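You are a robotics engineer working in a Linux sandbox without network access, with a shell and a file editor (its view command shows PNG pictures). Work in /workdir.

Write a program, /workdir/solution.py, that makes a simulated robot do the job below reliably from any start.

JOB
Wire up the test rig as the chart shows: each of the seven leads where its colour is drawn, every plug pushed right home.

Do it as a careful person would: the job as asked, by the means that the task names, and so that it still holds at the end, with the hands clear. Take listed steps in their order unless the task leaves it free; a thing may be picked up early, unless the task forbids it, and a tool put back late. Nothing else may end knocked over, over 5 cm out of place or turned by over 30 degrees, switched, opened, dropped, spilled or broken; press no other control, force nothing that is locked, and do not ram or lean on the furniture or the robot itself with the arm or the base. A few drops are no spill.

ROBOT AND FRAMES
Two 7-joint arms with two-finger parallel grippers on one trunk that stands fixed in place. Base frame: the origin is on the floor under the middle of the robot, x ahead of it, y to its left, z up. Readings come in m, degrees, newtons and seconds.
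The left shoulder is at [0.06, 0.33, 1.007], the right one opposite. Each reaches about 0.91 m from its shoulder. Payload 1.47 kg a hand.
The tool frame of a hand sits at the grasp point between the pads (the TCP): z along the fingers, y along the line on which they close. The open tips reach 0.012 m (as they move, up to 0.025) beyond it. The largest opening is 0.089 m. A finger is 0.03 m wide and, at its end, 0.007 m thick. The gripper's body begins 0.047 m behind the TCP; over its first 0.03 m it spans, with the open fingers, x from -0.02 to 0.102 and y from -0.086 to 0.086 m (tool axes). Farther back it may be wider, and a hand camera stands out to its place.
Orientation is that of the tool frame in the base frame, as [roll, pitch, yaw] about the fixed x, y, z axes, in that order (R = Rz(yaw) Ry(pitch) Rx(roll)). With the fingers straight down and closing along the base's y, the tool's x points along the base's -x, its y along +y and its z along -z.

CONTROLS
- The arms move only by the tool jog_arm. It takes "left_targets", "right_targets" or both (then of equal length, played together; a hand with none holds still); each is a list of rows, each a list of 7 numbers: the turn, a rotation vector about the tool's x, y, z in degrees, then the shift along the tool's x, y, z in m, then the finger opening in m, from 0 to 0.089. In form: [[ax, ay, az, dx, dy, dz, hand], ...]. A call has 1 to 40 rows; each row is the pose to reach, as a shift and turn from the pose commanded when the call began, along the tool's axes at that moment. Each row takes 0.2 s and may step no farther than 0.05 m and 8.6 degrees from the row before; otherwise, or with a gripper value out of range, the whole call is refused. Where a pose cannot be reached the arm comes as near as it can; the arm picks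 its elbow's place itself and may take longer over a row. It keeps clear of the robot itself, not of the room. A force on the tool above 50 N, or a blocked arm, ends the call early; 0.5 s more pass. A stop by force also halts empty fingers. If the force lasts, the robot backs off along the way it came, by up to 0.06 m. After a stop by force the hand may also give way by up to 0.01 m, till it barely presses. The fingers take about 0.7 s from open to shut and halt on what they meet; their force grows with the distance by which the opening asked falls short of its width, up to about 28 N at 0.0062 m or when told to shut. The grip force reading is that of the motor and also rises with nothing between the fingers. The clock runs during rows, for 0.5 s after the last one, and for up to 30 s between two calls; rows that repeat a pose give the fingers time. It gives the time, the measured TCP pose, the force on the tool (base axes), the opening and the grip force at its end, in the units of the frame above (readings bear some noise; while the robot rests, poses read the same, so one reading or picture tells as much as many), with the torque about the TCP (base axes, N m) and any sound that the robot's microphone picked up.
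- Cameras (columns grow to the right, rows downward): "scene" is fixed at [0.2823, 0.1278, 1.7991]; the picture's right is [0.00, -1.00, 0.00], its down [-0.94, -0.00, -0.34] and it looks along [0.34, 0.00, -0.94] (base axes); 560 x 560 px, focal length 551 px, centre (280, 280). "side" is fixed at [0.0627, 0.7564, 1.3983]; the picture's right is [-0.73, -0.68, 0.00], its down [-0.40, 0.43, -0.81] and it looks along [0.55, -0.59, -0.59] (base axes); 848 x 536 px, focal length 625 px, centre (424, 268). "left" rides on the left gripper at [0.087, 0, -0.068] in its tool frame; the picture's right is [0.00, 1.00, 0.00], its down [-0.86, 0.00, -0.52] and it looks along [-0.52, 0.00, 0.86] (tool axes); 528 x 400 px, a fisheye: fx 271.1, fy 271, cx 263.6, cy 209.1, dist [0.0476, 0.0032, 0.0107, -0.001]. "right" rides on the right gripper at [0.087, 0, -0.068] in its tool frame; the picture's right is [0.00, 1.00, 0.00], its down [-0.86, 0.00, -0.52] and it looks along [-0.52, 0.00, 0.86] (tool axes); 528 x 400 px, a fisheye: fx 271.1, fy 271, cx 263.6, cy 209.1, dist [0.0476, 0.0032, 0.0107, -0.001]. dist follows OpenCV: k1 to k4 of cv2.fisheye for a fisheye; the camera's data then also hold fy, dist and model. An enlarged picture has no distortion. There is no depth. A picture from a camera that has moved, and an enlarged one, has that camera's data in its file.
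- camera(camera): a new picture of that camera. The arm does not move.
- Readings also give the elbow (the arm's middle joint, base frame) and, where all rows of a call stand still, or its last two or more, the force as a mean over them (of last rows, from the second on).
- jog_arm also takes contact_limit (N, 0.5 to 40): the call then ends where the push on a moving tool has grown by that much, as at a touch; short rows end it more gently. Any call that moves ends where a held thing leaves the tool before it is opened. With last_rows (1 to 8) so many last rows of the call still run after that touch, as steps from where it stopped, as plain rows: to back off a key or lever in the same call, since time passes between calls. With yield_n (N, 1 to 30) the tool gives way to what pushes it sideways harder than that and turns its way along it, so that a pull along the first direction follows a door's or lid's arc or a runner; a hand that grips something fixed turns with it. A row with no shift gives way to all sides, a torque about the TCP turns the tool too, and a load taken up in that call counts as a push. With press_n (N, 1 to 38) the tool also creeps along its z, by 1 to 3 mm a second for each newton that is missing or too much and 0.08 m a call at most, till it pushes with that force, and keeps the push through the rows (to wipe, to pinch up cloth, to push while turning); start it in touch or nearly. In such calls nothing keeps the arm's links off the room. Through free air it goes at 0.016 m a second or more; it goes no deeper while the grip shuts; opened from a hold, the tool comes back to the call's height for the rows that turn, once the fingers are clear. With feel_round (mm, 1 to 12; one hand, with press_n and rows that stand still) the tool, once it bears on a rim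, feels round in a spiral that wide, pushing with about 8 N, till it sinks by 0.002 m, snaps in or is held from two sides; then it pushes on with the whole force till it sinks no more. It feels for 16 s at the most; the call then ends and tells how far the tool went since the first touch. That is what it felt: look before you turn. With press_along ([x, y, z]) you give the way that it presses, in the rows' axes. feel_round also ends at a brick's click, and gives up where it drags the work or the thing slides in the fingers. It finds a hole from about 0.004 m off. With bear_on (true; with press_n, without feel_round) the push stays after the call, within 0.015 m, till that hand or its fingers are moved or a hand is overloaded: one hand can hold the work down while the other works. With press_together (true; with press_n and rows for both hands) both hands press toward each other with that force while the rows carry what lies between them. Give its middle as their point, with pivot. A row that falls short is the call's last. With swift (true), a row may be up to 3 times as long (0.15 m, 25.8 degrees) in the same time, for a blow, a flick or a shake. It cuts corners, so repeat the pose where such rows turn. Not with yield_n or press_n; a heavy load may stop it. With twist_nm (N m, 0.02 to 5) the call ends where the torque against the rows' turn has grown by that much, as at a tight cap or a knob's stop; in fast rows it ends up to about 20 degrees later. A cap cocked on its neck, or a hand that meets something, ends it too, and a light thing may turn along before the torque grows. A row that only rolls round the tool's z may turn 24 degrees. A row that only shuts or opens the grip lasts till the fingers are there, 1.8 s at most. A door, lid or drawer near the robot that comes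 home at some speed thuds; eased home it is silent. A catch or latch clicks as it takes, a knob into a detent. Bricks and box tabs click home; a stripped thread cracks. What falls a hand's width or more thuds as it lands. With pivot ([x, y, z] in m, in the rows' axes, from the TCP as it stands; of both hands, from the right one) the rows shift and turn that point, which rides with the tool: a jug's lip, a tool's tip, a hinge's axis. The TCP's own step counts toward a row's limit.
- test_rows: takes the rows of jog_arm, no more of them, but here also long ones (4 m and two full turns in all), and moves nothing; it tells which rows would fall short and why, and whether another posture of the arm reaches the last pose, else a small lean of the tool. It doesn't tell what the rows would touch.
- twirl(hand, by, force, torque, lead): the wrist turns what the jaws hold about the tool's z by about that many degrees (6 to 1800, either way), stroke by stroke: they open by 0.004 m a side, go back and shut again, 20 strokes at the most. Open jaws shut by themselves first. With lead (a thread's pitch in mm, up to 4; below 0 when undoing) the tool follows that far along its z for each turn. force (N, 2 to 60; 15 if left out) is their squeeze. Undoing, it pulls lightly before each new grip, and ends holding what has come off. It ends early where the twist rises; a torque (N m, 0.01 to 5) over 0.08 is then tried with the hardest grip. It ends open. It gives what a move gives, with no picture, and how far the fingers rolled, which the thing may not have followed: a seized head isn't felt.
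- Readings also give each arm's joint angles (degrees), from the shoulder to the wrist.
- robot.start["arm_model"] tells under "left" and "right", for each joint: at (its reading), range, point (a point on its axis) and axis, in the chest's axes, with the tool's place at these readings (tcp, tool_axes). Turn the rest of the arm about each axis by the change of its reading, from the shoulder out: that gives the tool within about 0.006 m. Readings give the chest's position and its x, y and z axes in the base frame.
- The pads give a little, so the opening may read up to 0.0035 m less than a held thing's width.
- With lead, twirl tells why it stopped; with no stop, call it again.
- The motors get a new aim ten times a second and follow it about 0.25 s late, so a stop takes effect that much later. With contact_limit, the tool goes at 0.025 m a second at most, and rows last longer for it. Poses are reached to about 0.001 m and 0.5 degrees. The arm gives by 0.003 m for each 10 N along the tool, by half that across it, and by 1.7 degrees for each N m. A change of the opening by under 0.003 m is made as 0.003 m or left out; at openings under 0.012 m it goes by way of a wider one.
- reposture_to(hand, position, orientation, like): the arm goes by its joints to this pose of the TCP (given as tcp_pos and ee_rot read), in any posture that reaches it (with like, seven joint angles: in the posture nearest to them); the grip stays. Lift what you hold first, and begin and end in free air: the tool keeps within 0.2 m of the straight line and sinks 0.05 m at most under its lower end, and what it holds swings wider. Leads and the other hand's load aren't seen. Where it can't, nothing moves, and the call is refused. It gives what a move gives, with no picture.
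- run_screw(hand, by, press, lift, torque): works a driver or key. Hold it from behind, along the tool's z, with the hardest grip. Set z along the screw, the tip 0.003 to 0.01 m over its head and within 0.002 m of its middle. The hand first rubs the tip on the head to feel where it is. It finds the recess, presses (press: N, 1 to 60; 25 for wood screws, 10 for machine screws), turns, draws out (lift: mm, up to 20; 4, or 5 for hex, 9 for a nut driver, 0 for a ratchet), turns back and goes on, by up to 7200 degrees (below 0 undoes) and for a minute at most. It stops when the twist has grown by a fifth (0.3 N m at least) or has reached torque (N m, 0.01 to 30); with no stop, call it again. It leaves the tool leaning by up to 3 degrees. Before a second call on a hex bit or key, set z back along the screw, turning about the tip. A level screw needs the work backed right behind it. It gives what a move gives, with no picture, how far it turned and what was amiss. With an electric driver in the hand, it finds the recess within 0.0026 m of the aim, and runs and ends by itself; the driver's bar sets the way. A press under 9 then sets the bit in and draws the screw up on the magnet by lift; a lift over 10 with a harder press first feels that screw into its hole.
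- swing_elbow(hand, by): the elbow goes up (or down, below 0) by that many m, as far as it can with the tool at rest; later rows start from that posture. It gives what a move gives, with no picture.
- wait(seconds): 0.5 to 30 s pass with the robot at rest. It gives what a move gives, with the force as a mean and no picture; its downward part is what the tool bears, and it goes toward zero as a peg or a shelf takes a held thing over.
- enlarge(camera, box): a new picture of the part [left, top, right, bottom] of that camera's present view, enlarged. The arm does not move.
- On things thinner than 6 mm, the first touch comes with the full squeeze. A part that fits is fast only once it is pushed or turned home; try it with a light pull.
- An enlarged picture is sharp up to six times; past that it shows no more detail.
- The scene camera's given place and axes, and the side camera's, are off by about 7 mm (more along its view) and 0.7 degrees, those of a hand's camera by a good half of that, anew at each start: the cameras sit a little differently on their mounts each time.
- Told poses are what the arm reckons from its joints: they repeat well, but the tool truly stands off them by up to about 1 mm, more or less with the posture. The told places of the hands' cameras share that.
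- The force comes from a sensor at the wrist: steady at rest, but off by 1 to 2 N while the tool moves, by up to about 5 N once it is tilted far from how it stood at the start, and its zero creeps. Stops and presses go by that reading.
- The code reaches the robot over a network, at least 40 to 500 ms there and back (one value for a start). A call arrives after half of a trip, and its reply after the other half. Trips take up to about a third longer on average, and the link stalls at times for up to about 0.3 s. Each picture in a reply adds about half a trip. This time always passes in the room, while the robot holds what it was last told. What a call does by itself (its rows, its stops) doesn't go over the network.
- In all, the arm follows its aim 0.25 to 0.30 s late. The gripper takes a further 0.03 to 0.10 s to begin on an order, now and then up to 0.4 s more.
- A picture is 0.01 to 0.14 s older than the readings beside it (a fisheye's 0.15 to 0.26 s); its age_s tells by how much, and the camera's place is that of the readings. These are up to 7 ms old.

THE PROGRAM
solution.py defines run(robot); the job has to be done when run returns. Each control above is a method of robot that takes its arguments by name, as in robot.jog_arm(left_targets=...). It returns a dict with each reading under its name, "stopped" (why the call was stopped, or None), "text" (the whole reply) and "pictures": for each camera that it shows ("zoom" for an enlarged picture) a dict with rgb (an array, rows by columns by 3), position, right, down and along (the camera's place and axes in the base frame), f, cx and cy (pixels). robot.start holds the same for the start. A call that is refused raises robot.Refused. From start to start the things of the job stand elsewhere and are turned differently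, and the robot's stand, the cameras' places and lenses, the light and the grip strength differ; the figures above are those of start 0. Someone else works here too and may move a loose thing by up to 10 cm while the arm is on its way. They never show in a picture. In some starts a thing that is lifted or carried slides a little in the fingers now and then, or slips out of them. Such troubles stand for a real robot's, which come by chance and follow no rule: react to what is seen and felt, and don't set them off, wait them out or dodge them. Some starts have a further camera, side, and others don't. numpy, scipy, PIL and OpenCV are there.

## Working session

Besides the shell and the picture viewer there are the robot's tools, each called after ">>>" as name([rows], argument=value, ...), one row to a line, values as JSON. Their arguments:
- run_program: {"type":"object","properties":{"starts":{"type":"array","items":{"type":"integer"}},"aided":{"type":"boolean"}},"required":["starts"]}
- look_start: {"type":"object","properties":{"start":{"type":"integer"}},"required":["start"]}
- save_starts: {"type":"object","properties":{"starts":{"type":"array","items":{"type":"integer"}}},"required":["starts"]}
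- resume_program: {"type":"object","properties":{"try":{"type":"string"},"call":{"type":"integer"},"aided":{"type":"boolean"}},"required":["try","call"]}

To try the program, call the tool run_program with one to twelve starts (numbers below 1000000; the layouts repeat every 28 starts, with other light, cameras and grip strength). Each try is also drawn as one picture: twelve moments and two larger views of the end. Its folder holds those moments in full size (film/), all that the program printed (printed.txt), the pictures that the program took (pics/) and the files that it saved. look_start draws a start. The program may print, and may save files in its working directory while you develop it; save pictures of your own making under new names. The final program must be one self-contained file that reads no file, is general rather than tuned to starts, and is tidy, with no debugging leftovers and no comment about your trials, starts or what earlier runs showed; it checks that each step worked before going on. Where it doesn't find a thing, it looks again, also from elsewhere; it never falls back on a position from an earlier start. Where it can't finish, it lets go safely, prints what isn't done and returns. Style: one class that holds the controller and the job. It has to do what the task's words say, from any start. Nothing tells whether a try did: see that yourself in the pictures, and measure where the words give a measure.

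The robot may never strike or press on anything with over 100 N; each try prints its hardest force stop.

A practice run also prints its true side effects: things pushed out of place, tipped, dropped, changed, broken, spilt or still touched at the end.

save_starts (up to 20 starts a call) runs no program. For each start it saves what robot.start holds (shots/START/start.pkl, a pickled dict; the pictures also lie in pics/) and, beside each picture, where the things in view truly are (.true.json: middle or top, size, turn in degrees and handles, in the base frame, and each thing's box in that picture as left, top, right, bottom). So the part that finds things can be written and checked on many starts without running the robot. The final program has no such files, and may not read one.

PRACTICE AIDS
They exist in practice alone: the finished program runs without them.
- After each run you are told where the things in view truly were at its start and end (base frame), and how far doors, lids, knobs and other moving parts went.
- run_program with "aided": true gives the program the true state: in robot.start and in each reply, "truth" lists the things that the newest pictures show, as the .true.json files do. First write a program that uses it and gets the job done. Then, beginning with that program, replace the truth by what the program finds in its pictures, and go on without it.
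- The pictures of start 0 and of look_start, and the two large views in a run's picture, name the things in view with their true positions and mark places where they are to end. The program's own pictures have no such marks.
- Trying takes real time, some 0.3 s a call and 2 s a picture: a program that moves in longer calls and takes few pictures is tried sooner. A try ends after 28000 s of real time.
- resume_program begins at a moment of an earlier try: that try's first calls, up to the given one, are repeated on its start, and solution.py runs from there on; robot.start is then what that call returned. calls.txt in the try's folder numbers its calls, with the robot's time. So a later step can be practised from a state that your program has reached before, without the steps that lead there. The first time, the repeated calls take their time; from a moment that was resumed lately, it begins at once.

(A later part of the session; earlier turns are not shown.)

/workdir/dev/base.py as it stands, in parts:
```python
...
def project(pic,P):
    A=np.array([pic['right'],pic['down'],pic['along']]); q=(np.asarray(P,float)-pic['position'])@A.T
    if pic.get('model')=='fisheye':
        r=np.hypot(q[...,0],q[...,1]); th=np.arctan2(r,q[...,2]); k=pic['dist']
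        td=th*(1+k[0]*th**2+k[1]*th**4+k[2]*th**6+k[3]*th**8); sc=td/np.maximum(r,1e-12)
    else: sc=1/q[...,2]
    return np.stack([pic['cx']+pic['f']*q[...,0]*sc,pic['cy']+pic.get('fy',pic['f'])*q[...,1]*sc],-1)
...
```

View /workdir/tmp/a.png

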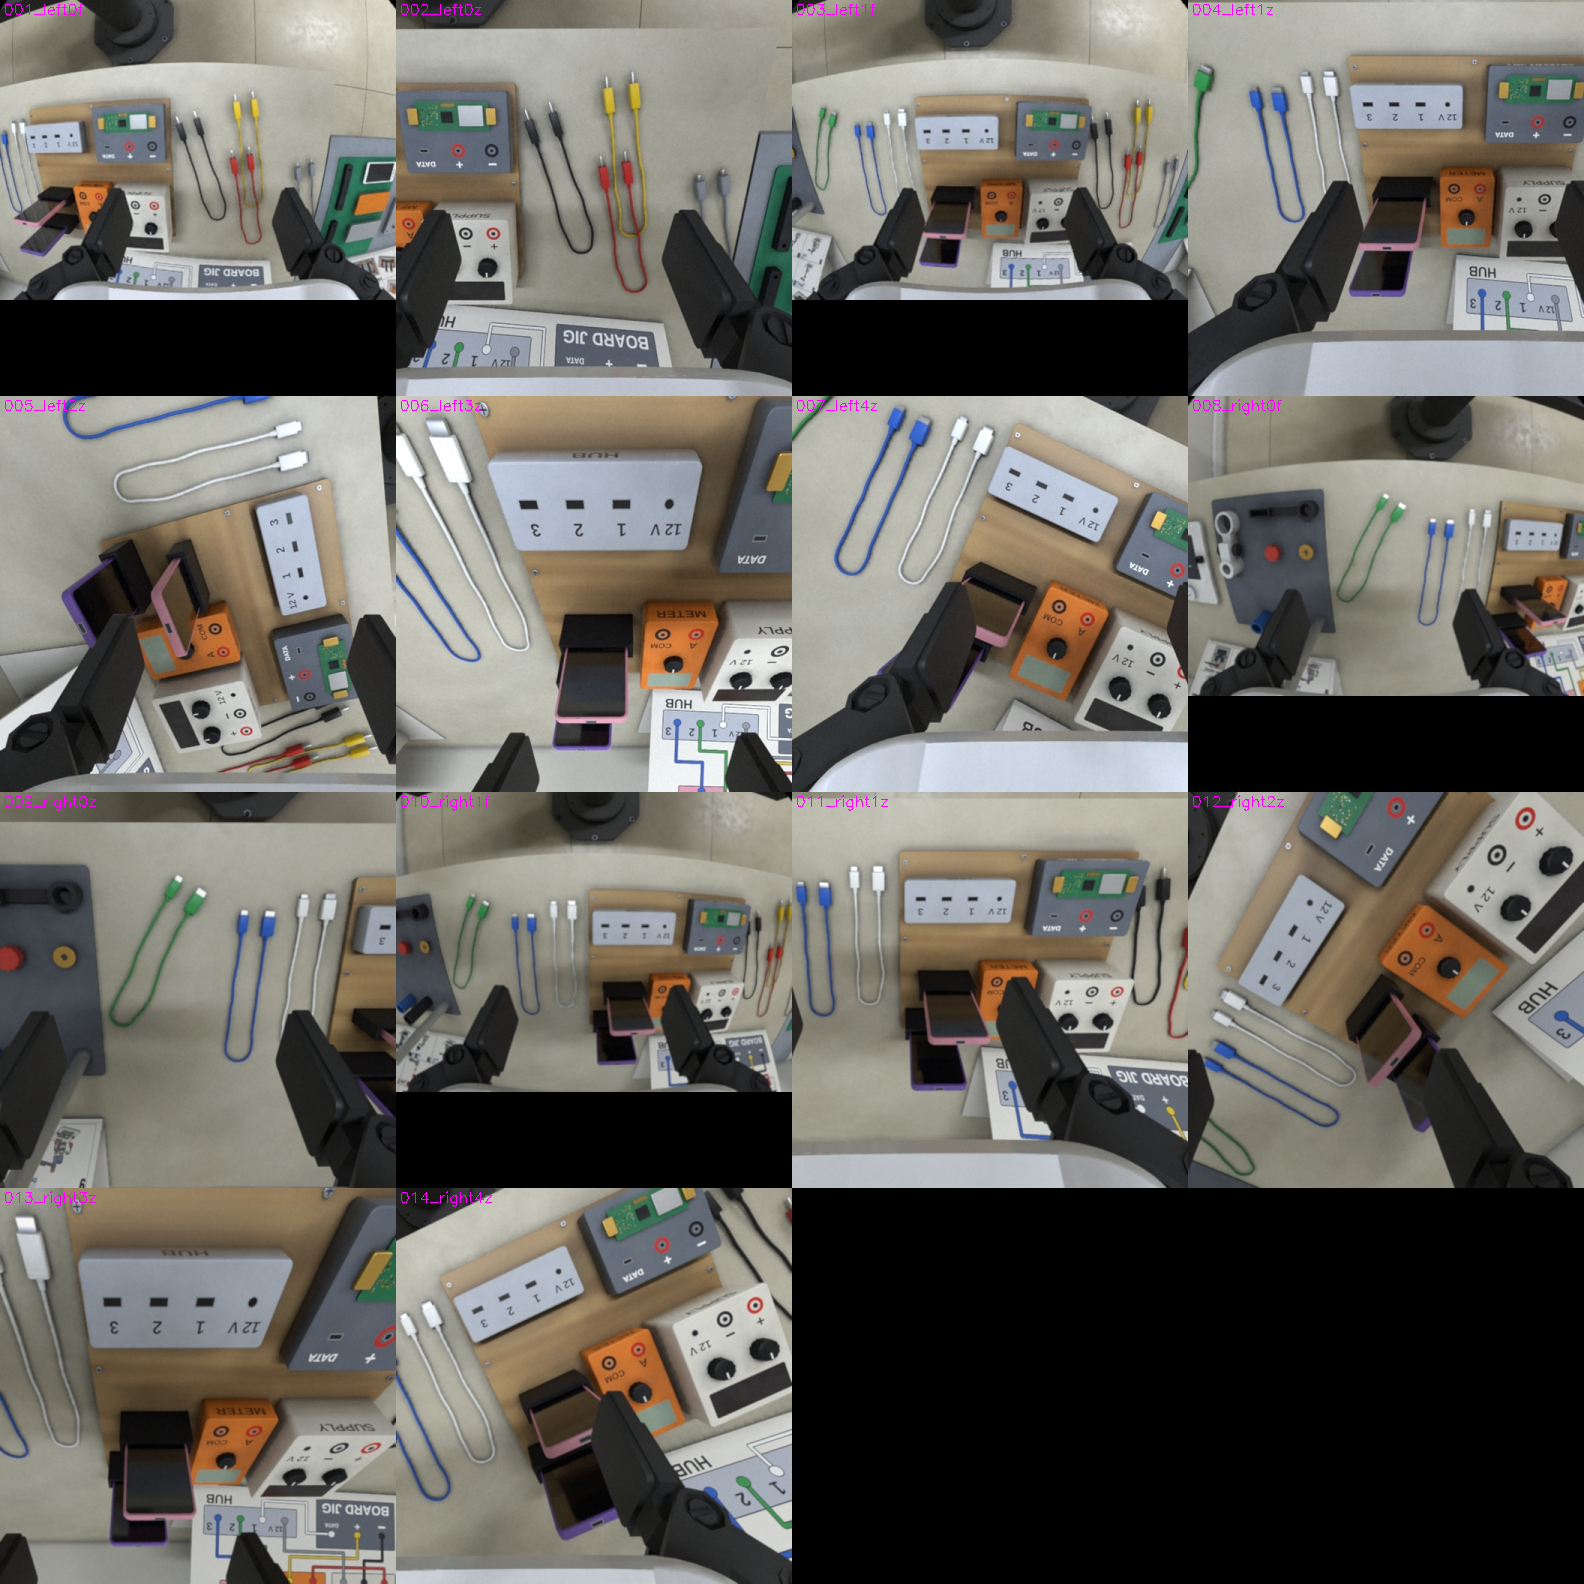

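```bash
cd /workdir; ls; ls runs; cat dev/base.py; cat dev/e6.py
```

```text
dev
pics
runs
shots
solution.py
start0
tmp
003_start0
004_start0
005_start0
006_start0
007_start0
008_start0
009_start0
010_start1
010_start2
010_start3
010_start4
import time, pickle
import numpy as np, cv2
from scipy.spatial.transform import Rotation as Rot
np.set_printoptions(precision=4,suppress=True,linewidth=160)
def unit(v): v=np.asarray(v,float); return v/np.linalg.norm(v)
def Rz(d): return Rot.from_euler('z',d,degrees=True).as_matrix()
def Ry(d): return Rot.from_euler('y',d,degrees=True).as_matrix()
def Rx(d): return Rot.from_euler('x',d,degrees=True).as_matrix()
DOWN=np.diag([-1.,1,-1])
def tool(yaw,lean):
    """lean>0: fingers point away from robot (camera low); lean<0: toward robot (camera high)"""
    return Rz(yaw)@Ry(-lean)@DOWN
class B:
    def __init__(s,robot):
        s.r=robot; s.last=robot.start; s.gap={h:min(0.089,robot.start[h+'_finger_gap']) for h in('left','right')}; s.n=0; s.log=[]; s.c={}
    def pose(s,h):
        return np.array(s.last[h+'_tcp_pos']),Rot.from_euler('xyz',s.last[h+'_ee_rot'],degrees=True).as_matrix()
    def cmd(s,h):
        if h not in s.c: s.c[h]=s.pose(h)
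        return s.c[h]
    def rows(s,h,way,gap,step=0.045,ang=8.0,hold=0):
        p0,R0=s.cmd(h); pa,Ra=p0,R0; rows=[]
        for p,R in way:
            rv=Rot.from_matrix(Ra.T@R).as_rotvec()
            n=max(1,int(np.ceil(max(np.linalg.norm(p-pa)/step,np.degrees(np.linalg.norm(rv))/ang)-1e-6)))
            for k in range(1,n+1):
                Rk=Ra@Rot.from_rotvec(rv*k/n).as_matrix()
                rows.append([*Rot.from_matrix(R0.T@Rk).as_rotvec(degrees=True),*(R0.T@(pa+(p-pa)*k/n-p0)),gap])
            pa,Ra=p,R
        return [[float(x) for x in r] for r in rows+[rows[-1]]*hold]
    def move(s,h,p=None,R=None,gap=None,step=0.045,ang=8.0,hold=1,say=True,via=(),along=None,**kw):
        p0,R0=s.cmd(h)
        p=p0 if p is None else np.asarray(p,float); R=R0 if R is None else R
        if gap is not None: s.gap[h]=gap
        if along is not None: kw['press_along']=[float(x) for x in R0.T@np.array(along,float)]
        t=time.time()
        s.last=s.r.jog_arm(**{h+'_targets':s.rows(h,list(via)+[(p,R)],s.gap[h],step,ang,hold)},**kw)
        p1,R1=s.pose(h)
        free=not s.last['stopped'] and 'out of reach' not in s.last['text'] and not({'press_n','yield_n'}&set(kw))
        s.c[h]=(p,R) if free else (p1,R1)
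        if say: s.say(h,p,R,time.time()-t)
        return s.last
    def repost(s,h,p,R,like=None):
        kw={} if like is None else dict(like=[float(x) for x in like])
        t=time.time()
        s.last=s.r.reposture_to(hand=h,position=[float(x) for x in p],orientation=[float(x) for x in Rot.from_matrix(R).as_euler('xyz',degrees=True)],**kw)
        s.c[h]=(np.array(p,float),R); s.say(h,p,R,time.time()-t)
    def say(s,h,p=None,R=None,dt=0):
        p1,R1=s.pose(h); L=s.last
        e='' if p is None else f'err {((p1-p)*1000).round(1)} {np.degrees(Rot.from_matrix(R1@R.T).magnitude()):.1f}'
        print(f"t={L['clock']} {h[0]} p={p1} {e} F={L[h+'_wrist_force']} T={L[h+'_wrist_torque']} gap={L[h+'_finger_gap']} q={[round(x) for x in L[h+'_joint angles']]} real={dt:.1f}")
        known=('clock','left_','right_','chest','left joints','right joints')
        for l in L['text'].split('\n'):
            if not l.startswith(known): print('   >',l)
    def keep(s,tag,pic,h=None):
        d=dict(pic); d['tag']=tag
        for hh in('left','right'): d[hh+'_pose']=s.pose(hh)
        d['gap']={hh:s.last[hh+'_finger_gap'] for hh in('left','right')}
        s.n+=1; pickle.dump(d,open(f'{s.n:03d}_{tag}.pkl','wb')); return d
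    def cam(s,c,tag=None):
        r=s.r.camera(camera=c); return s.keep(tag or c,r['pictures'][c])
    def zoom(s,c,box,tag=None):
        r=s.r.enlarge(camera=c,box=[int(b) for b in box]); return s.keep(tag or 'z'+c,r['pictures']['zoom'])
    def zoom_at(s,c,P,half,tag=None):
        if c in('left','right'):
            pic=dict(s.r.start['pictures'][c]) if c in s.r.start.get('pictures',{}) else dict(f=271.1,fy=271.0,cx=263.6,cy=209.1,dist=np.array([0.0476,0.0032,0.0107,-0.001]),model='fisheye')
            p,R=s.pose(c)
            pic.update(position=p+R@[0.087,0,-0.068],right=R@[0,1,0],down=R@[-0.855,0,-0.518],along=R@[-0.518,0,0.855])
            W,H=528,400
        else:
            pic=s.fixed(c); H,W=pic['rgb'].shape[:2]
        u,v=project(pic,np.array([P]))[0]
        hw=half*W/H
        u=np.clip(u,hw,W-hw); v=np.clip(v,half,H-half)
        return s.zoom(c,[u-hw,v-half,u+hw,v+half],tag)
    def fixed(s,c):
        if not hasattr(s,'_f'): s._f=dict(s.r.start.get('pictures',{}))
        if c not in s._f: s._f[c]=s.r.camera(camera=c)['pictures'][c]
        return s._f[c]
def project(pic,P):
    A=np.array([pic['right'],pic['down'],pic['along']]); q=(np.asarray(P,float)-pic['position'])@A.T
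    if pic.get('model')=='fisheye':
        r=np.hypot(q[...,0],q[...,1]); th=np.arctan2(r,q[...,2]); k=pic['dist']
        td=th*(1+k[0]*th**2+k[1]*th**4+k[2]*th**6+k[3]*th**8); sc=td/np.maximum(r,1e-12)
    else: sc=1/q[...,2]
    return np.stack([pic['cx']+pic['f']*q[...,0]*sc,pic['cy']+pic.get('fy',pic['f'])*q[...,1]*sc],-1)
def ray(pic,uv):
    uv=np.asarray(uv,float); x=(uv[...,0]-pic['cx'])/pic['f']; y=(uv[...,1]-pic['cy'])/pic.get('fy',pic['f'])
    if pic.get('model')=='fisheye':
        td=np.hypot(x,y); th=td.copy(); k=pic['dist']
        for _ in range(12): th=td/(1+k[0]*th**2+k[1]*th**4+k[2]*th**6+k[3]*th**8)
        sc=np.sin(th)/np.maximum(td,1e-12); q=np.stack([x*sc,y*sc,np.cos(th)],-1)
    else: q=np.stack([x,y,np.ones_like(x)],-1); q/=np.linalg.norm(q,axis=-1,keepdims=True)
    return q@np.array([pic['right'],pic['down'],pic['along']])
def onplane(pic,uv,z):
    d=ray(pic,uv); return pic['position']+d*((z-pic['position'][2])/d[...,2])[...,None]
def triang(pics,uvs):
    A=np.zeros((3,3));b=np.zeros(3)
    for p,uv in zip(pics,uvs):
        d=unit(ray(p,np.array(uv,float))); M=np.eye(3)-np.outer(d,d); A+=M; b+=M@p['position']
    return np.linalg.solve(A,b)
class Arm:
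    def __init__(s,m,chest):
        s.q0=np.radians(m['at']); s.lim=np.radians(m['range']); s.pt=np.array(m['point'])+chest
        s.ax=np.array([unit(a) for a in m['axis']]); s.tcp=np.array(m['tcp'])+chest
        s.R0=Rot.from_matrix(np.array(m['tool_axes']).T).as_matrix()
        s.K=np.array([[[0,-a[2],a[1]],[a[2],0,-a[0]],[-a[1],a[0],0]] for a in s.ax]); s.K2=s.K@s.K
    def fk(s,q):
        d=q-s.q0; Rs=np.eye(3)+np.sin(d)[:,None,None]*s.K+(1-np.cos(d))[:,None,None]*s.K2
        R=np.eye(3); t=np.zeros(3); pts=np.zeros((7,3)); axs=np.zeros((7,3))
        for i in range(7):
            pts[i]=R@s.pt[i]+t; axs[i]=R@s.ax[i]; R=R@Rs[i]; t=pts[i]-R@s.pt[i]
        return R@s.tcp+t,R@s.R0,pts,axs
    def ik(s,p,R,q,margin=np.radians(4),it=80):
        q=np.array(q,float); lo=s.lim[:,0]+margin; hi=s.lim[:,1]-margin
        for _ in range(it):
            p1,R1,pts,axs=s.fk(q)
            e=np.r_[p-p1,0.3*Rot.from_matrix(R@R1.T).as_rotvec()]
            if e@e<1e-8: return q,True
            J=np.vstack([np.cross(axs,p1-pts).T,0.3*axs.T])
            for _ in range(2):
                dq=J.T@np.linalg.solve(J@J.T+1e-4*np.eye(6),e)
                st=((q<=lo+1e-9)&(dq<0))|((q>=hi-1e-9)&(dq>0))
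                if not st.any(): break
                J[:,st]=0
            q=np.clip(q+dq*min(1,0.4/max(1e-9,np.abs(dq).max())),lo,hi)
        return q,False
def run(robot):
    b=B(robot); T=time.time()
    like=[80,-40,-46,120,-28,88,-135]
    for h,sg in(('left',1),('right',-1)):
        b.repost(h,[0.36,0.40*sg,1.08],tool(0,0),like)
    for h,sg in(('left',1),('right',-1)):
        for i,(p,yaw,lean) in enumerate((([0.50,0.36,1.04],0,-15),([0.48,0.12,1.04],0,-10),([0.55,0.0,1.02],75,-10),([0.52,0.08,0.98],0,25),([0.55,0.10,1.0],25,-25))):
            p=np.array(p)*[1,sg,1]+([0,0.1,0] if sg<0 else 0)
            b.move(h,p,tool(yaw*sg,lean),hold=2)
            if i<2: b.cam(h,f'{h}{i}f')
            b.zoom_at(h,[0.58,0.40 if sg>0 else -0.24,0.75] if i==0 else [0.60,0.06,0.79],120,f'{h}{i}z')
        b.move(h,[0.36,0.40*sg,1.08],tool(0,0))
    print('total',time.time()-T)
```

```bash
cd /workdir; cat tmp/pk.py; cat tmp/tri.py; ls runs/010_start1; cat shots/0/pics/*scene*.true.json | head -60
```

```text
import sys,cv2,numpy as np,pickle
out,cols,sc=sys.argv[1],int(sys.argv[2]),float(sys.argv[3])
ims=[]
for f in sys.argv[4:]:
    im=pickle.load(open(f,'rb'))['rgb'][:,:,::-1].copy() if f.endswith('pkl') else cv2.imread(f)
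    im=cv2.resize(im,None,fx=sc,fy=sc,interpolation=cv2.INTER_AREA if sc<1 else cv2.INTER_CUBIC)
    cv2.putText(im,f.split('/')[-1][:-4],(3,14),0,0.5,(255,0,255),1); ims.append(im)
H=max(i.shape[0] for i in ims);W=max(i.shape[1] for i in ims)
ims=[cv2.copyMakeBorder(i,0,H-i.shape[0],0,W-i.shape[1],0) for i in ims]
while len(ims)%cols: ims.append(np.zeros_like(ims[0]))
cv2.imwrite(out,np.vstack([np.hstack(ims[i:i+cols]) for i in range(0,len(ims),cols)]))
import sys; sys.path.insert(0,'dev')
from base import *
from scipy.optimize import least_squares
import glob
R='runs/004_start0/'
P={int(f.split('/')[-1][:3]):pickle.load(open(f,'rb')) for f in glob.glob(R+'*.pkl')}
print({k:v for k,v in P[12].items() if k!='rgb'})
off={11:(0,0),12:(475,0),13:(950,0),14:(1425,0),15:(0,475),16:(475,475),17:(950,475),18:(1425,475),19:(0,950),20:(475,950),21:(950,950)}
obs={'jig-':{12:(831,328),14:(1795,293),11:(308,165),13:(1266,146),15:(374,633),21:(1044,1171)},
'jig+':{12:(775,328),14:(1736,292),16:(902,786),20:(768,1012),21:(1016,1170)},
'data':{12:(717,328),14:(1676,293),16:(843,786),18:(1853,769),20:(720,1086)},
'h12':{12:(614,297),14:(1566,258),16:(739,751),18:(1750,735),20:(620,1169)},
'h1':{12:(567,297),14:(1514,258),16:(690,751),18:(1699,735),20:(594,1212)},
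'h2':{12:(521,297),14:(1464,258),16:(642,750),18:(1649,734),20:(571,1250)},
'h3':{16:(594,750),18:(1598,734),20:(551,1284),11:(105,150),13:(1052,130)},
'A':{12:(678,458),14:(1636,409),16:(795,914),18:(1790,885),20:(808,1227)},
'COM':{12:(629,458),14:(1591,409),16:(746,913),18:(1742,885),20:(772,1267)},
's+':{14:(1789,430),11:(313,249),13:(1260,227),19:(374,1009),15:(377,712)},
's-':{14:(1745,430),11:(286,250),13:(1236,227),19:(352,1034),16:(920,930),20:(931,1120)},
's12':{14:(1700,430),11:(258,251),13:(1212,227),19:(331,1058),20:(880,1174)},
'pink':{13:(1066,272),15:(188,759),17:(1183,753)},
'purple':{15:(177,808),17:(1167,788)}}
def uv(k,p):
    u=(np.array(p,float)+0.5-off[k])/0.9
    g=P[k]['rgb'].astype(float).sum(2)
    return u
names=list(obs)
X0=np.array([triang([P[k] for k in obs[n]],[uv(k,p) for k,p in obs[n].items()]) for n in names])
def corr(pic,x):
    d=dict(pic); p,Rt=pic['left_pose']; Q=Rt@Rot.from_rotvec(x[3:6]).as_matrix()@Rt.T
    d['position']=pic['position']+Rt@x[:3]
    for a in('right','down','along'): d[a]=Q@pic[a]
    return d
def res(x):
    r=[]
    for i,n in enumerate(names):
        for k,p in obs[n].items(): r+=list(project(corr(P[k],x),x[6+3*i:9+3*i])-uv(k,p))
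    return np.r_[r,x[:3]/0.004,x[3:6]/0.007]
s=least_squares(res,np.r_[np.zeros(6),X0.ravel()],loss='soft_l1')
print(s.x[:3],np.degrees(s.x[3:6]),np.std(s.fun))
for i,n in enumerate(names): print(n,X0[i],s.x[6+3*i:9+3*i])
001_left0f.pkl
002_left0z.pkl
003_left1f.pkl
004_left1z.pkl
005_left2z.pkl
006_left3z.pkl
007_left4z.pkl
008_right0f.pkl
009_right0z.pkl
010_right1f.pkl
011_right1z.pkl
012_right2z.pkl
013_right3z.pkl
014_right4z.pkl
calls.txt
film
film.png
pics
printed.txt
solution.py
{"time_s": 0.0, "things": [{"name": "black lead", "centre": [0.658, 0.296, 0.753], "corners": [[0.561, 0.311, 0.756], [0.562, 0.277, 0.756], [0.742, 0.285, 0.752], [0.743, 0.308, 0.752]], "top_z": 0.756, "box": [181, 243, 204, 329]}, {"name": "black plug", "centre": [0.53, 0.311, 0.756], "size": [0.012, 0.012, 0.048], "yaw": -89.0, "tilt": 90, "foot_top_z": [0.75, 0.762], "box": [177, 329, 185, 349]}, {"name": "black plug", "centre": [0.531, 0.277, 0.756], "size": [0.012, 0.012, 0.048], "yaw": -89.0, "tilt": 90, "foot_top_z": [0.75, 0.762], "box": [195, 329, 202, 342]}, {"name": "red lead", "centre": [0.707, 0.357, 0.753], "corners": [[0.63, 0.361, 0.756], [0.756, 0.328, 0.752], [0.776, 0.377, 0.752], [0.62, 0.393, 0.756]], "top_z": 0.756, "box": [140, 229, 183, 301]}, {"name": "red plug", "centre": [0.59, 0.383, 0.756], "size": [0.012, 0.012, 0.048], "yaw": -72.0, "tilt": 90, "foot_top_z": [0.75, 0.762], "box": [140, 301, 150, 327]}, {"name": "red plug", "centre": [0.601, 0.351, 0.756], "size": [0.012, 0.012, 0.048], "yaw": -72.0, "tilt": 90, "foot_top_z": [0.75, 0.762], "box": [157, 296, 167, 322]}, {"name": "yellow lead", "centre": [0.596, 0.415, 0.753], "corners": [[0.498, 0.402, 0.756], [0.508, 0.37, 0.756], [0.682, 0.426, 0.752], [0.67, 0.452, 0.752]], "top_z": 0.756, "box": [114, 272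, 150, 361]}, {"name": "yellow plug", "centre": [0.468, 0.393, 0.756], "size": [0.012, 0.012, 0.048], "yaw": -73.0, "tilt": 90, "foot_top_z": [0.75, 0.762], "box": [130, 361, 140, 390]}, {"name": "yellow plug", "centre": [0.478, 0.36, 0.756], "size": [0.012, 0.012, 0.048], "yaw": -73.0, "tilt": 90, "foot_top_z": [0.75, 0.762], "box": [147, 356, 158, 381]}, {"name": "grey lead", "centre": [0.625, 0.576, 0.753], "corners": [[0.526, 0.546, 0.756], [0.547, 0.519, 0.756], [0.711, 0.597, 0.752], [0.701, 0.621, 0.752]], "top_z": 0.756, "box": [32, 259, 75, 347]}, {"name": "grey plug", "centre": [0.506, 0.529, 0.756], "size": [0.012, 0.012, 0.038], "yaw": -51.0, "tilt": 90, "foot_top_z": [0.75, 0.762], "box": [58, 347, 72, 366]}, {"name": "grey plug", "centre": [0.527, 0.503, 0.756], "size": [0.012, 0.012, 0.038], "yaw": -51.0, "tilt": 90, "foot_top_z": [0.75, 0.762], "box": [73, 336, 88, 355]}, {"name": "white lead", "centre": [0.702, -0.17, 0.754], "corners": [[0.602, -0.146, 0.754], [0.78, -0.216, 0.753], [0.789, -0.192, 0.755], [0.615, -0.117, 0.755]], "top_z": 0.757, "box": [397, 223, 440, 309]}, {"name": "white plug", "centre": [0.592, -0.111, 0.754], "size": [0.017, 0.009, 0.035], "yaw": -106.0, "tilt": 90, "foot_top_z": [0.75, 0.759], "box": [390, 302, 401, 323]}, {"name": "white plug", "centre": [0.582, -0.139, 0.754], "size": [0.013, 0.008, 0.03], "yaw": -111.0, "tilt": 90, "foot_top_z": [0.75, 0.758], "box": [405, 309, 414, 327]}, {"name": "blue lead", "centre": [0.716, -0.179, 0.754], "corners": [[0.615, -0.199, 0.755], [0.627, -0.229, 0.754], [0.804, -0.158, 0.752], [0.795, -0.131, 0.752]], "top_z": 0.756, "box": [396, 217, 453, 303]}]}
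```

View /workdir/start0/pics/000_scene.png

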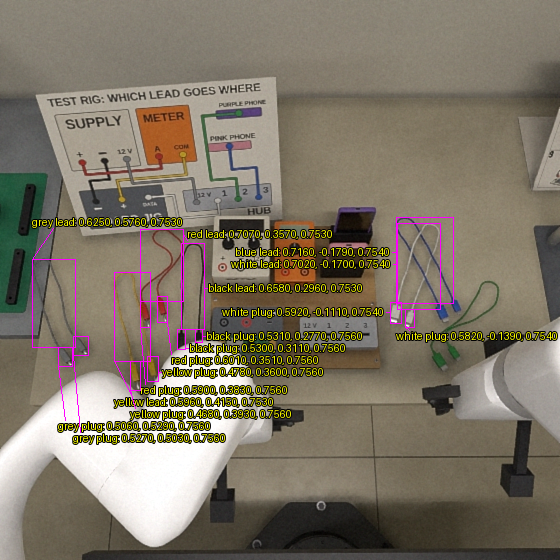

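```bash
cd /workdir; python3 tmp/pk.py tmp/m.png 4 0.9 runs/010_start4/*.pkl; python3 -c "
import cv2;print(cv2.imread('tmp/m.png').shape)"
```

```text
(1900, 1900, 3)
```

View /workdir/tmp/m.png

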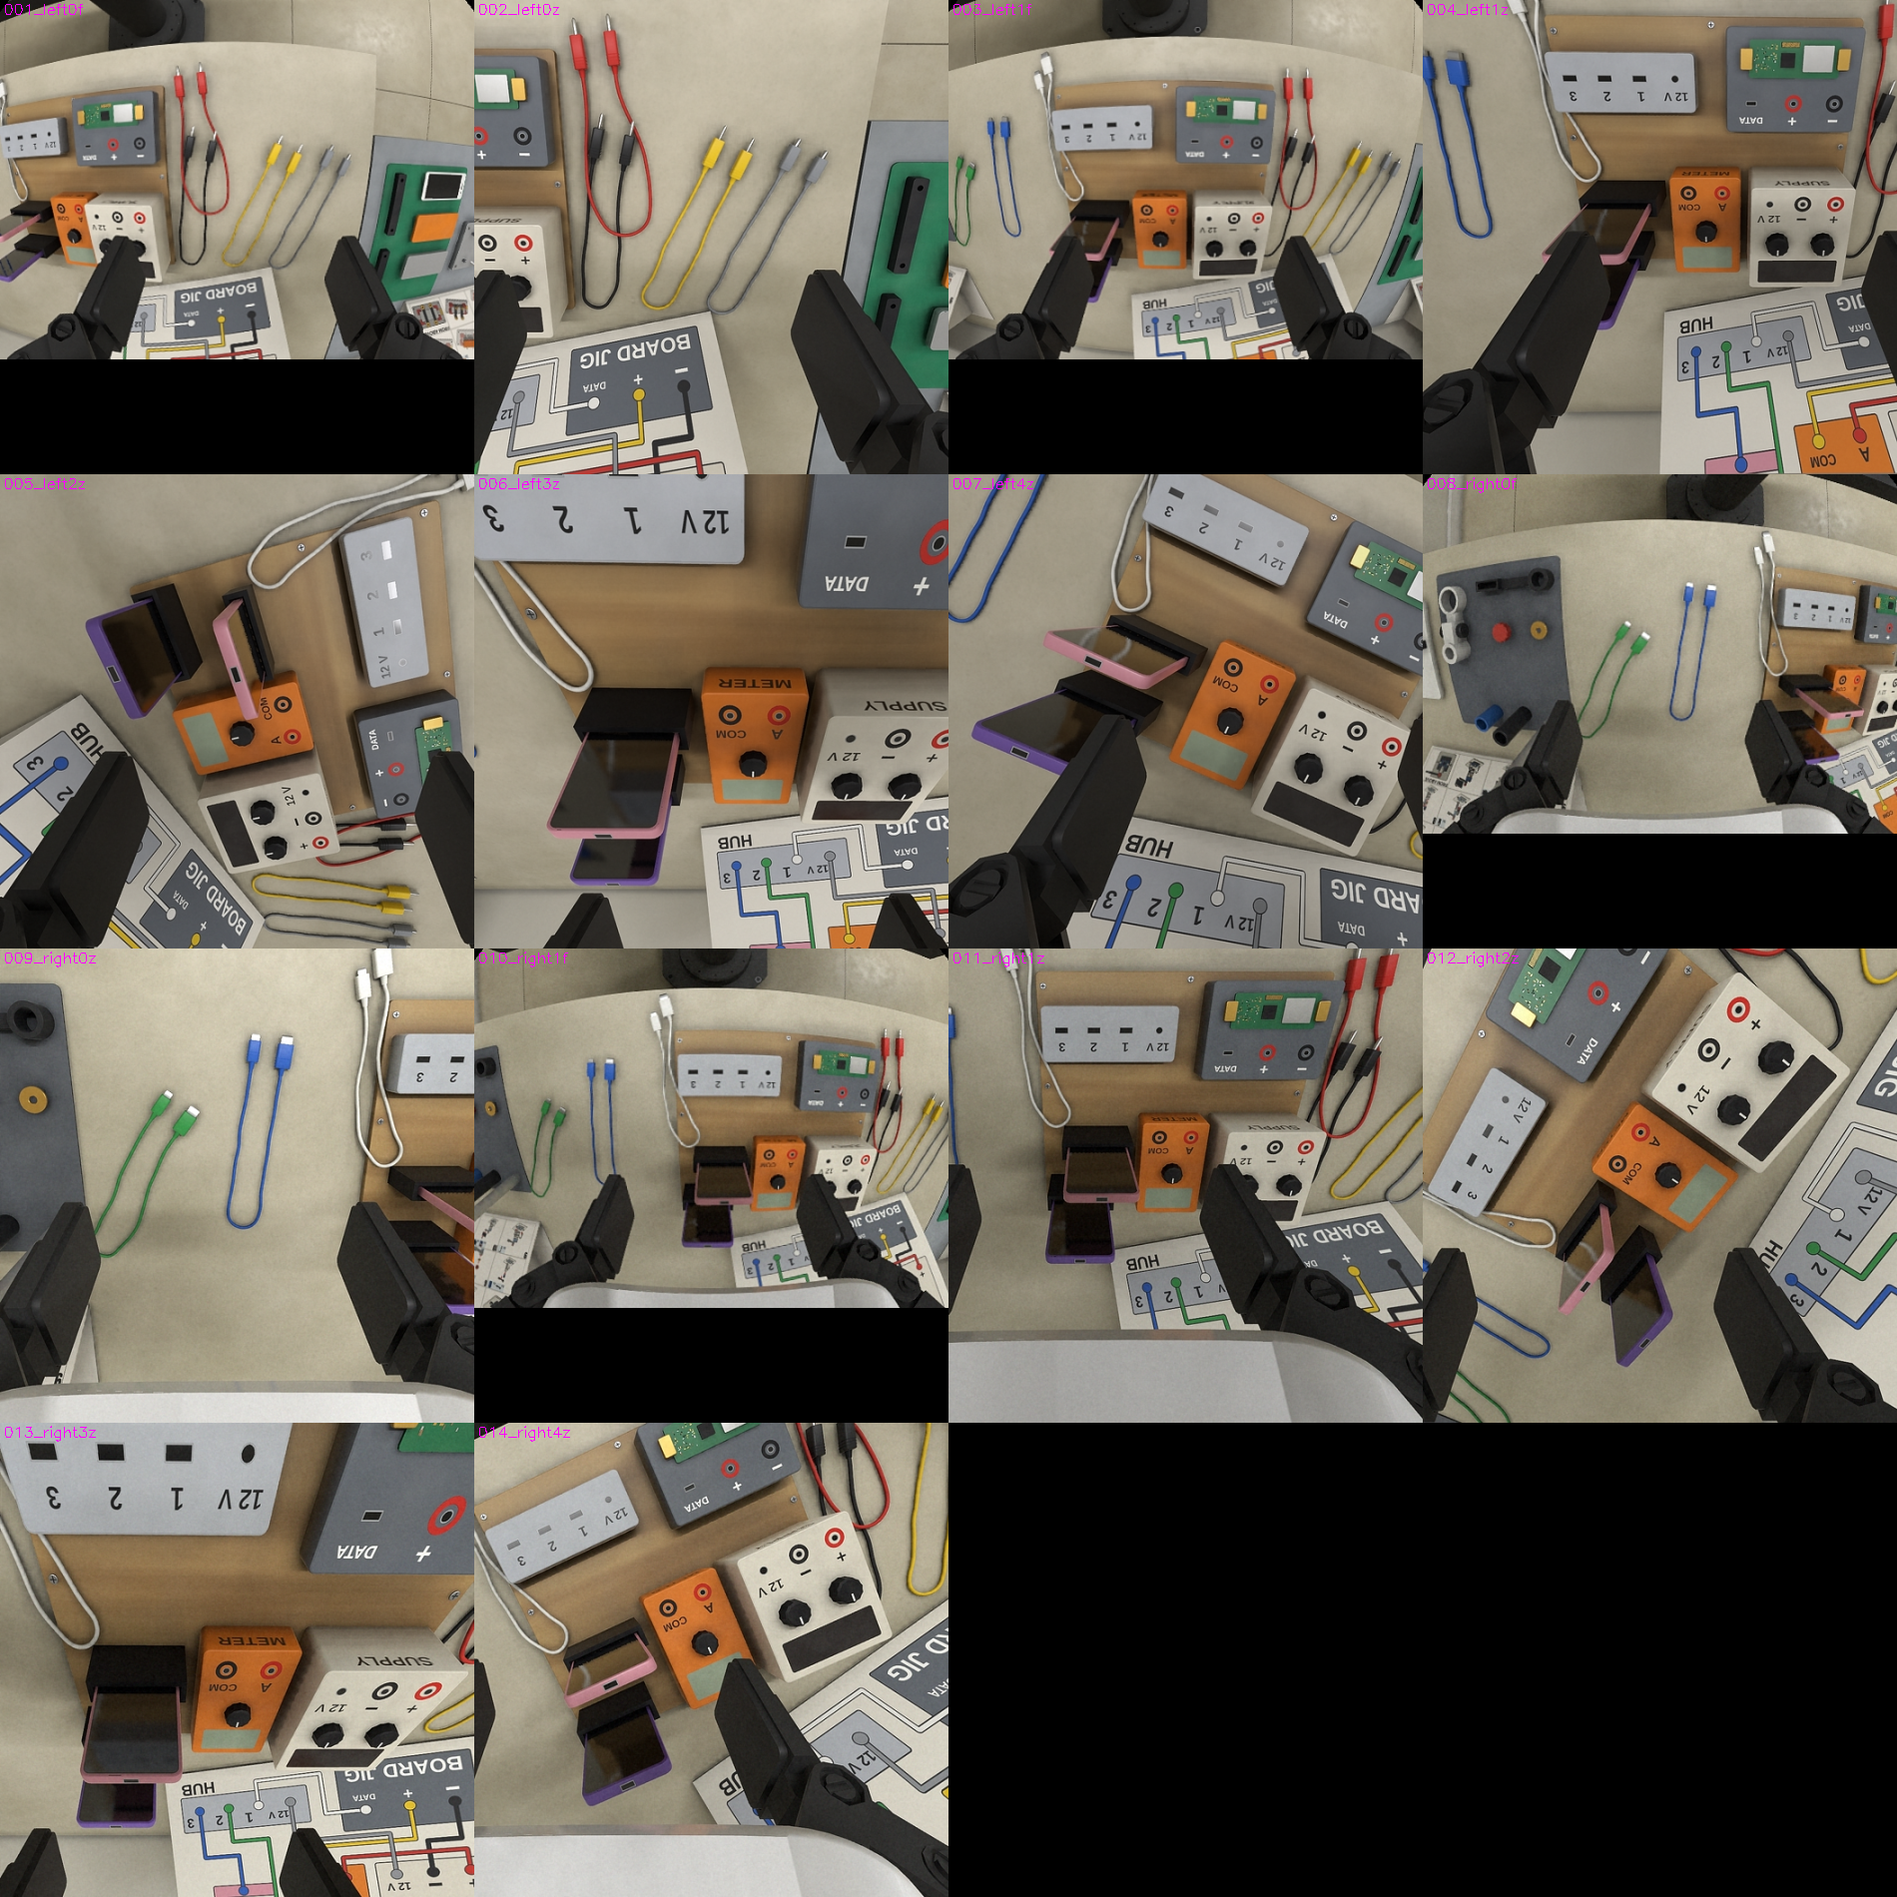

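```bash
cd /workdir; cat > tmp/lib.py <<'E'
import sys; sys.path.insert(0,'/workdir/dev')
from base import *
import glob, json
def ortho(pic,c,size,res,z,yaw=0):
    """rows: +x up, cols: +y left"""
    a=(np.arange(int(size[0]/res))+.5)*res; b=(np.arange(int(size[1]/res))+.5)*res
    X,Y=np.meshgrid(size[0]/2-a,size[1]/2-b,indexing='ij')
    cs,sn=np.cos(np.radians(yaw)),np.sin(np.radians(yaw))
    P=np.stack([c[0]+cs*X-sn*Y,c[1]+sn*X+cs*Y,np.full_like(X,z)],-1)
    uv=project(pic,P).astype(np.float32)
    return cv2.remap(pic['rgb'],uv[...,0],uv[...,1],cv2.INTER_LINEAR)
def save(f,rgb): cv2.imwrite(f,np.ascontiguousarray(rgb[:,:,::-1]))
def grid(ims,cols):
    ims=list(ims)
    while len(ims)%cols: ims.append(np.zeros_like(ims[0]))
    return np.vstack([np.hstack(ims[i:i+cols]) for i in range(0,len(ims),cols)])
def start(n): return pickle.load(open(f'/workdir/shots/{n}/start.pkl','rb'))
def load(pat): return [pickle.load(open(f,'rb')) for f in sorted(glob.glob(pat))]
E
cat > tmp/a1.py <<'E'
from lib import *
s=start(0)
m=s['arm_model']['left']
for k in m: print(k,np.array(m[k]).round(3).tolist())
ims=[]
for n in range(28):
    s=start(n); im=ortho(s['pictures']['scene'],(0.72,0.05),(0.8,1.4),0.003,0.75).copy()
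    cv2.putText(im,str(n),(3,16),0,0.6,(255,0,255),2); ims.append(im)
save('tmp/m.png',grid(ims,4))
E
python3 tmp/a1.py
```

```text
at [61.05, -32.55, -23.3, 120.62, -12.36, 89.78, -138.98]
range [[-175.0, 175.0], [-116.0, 118.0], [-175.0, 175.0], [-3.0, 181.0], [-175.0, 175.0], [-95.0, 178.0], [-175.0, 175.0]]
point [[0.06, 0.33, 0.0], [0.06, 0.33, 0.0], [-0.016, 0.468, 0.247], [0.022, 0.442, 0.273], [0.291, 0.229, 0.347], [0.291, 0.229, 0.347], [0.348, 0.179, 0.25]]
axis [[0.0, 0.0, -1.0], [0.875, 0.484, 0.0], [0.26, -0.471, -0.843], [0.642, 0.736, -0.213], [-0.753, 0.658, 0.004], [0.658, 0.753, 0.001], [-0.001, -0.001, 1.0]]Traceback (most recent call last):
  File "/workdir/tmp/a1.py", line 4, in <module>
    for k in m: print(k,np.array(m[k]).round(3).tolist())
                        ~~~~~~~~~~~~~~~~~~~~^^^
numpy._core._exceptions._UFuncOutputCastingError: Cannot cast ufunc 'multiply' output from dtype('float64') to dtype('bool') with casting rule 'same_kind'
```

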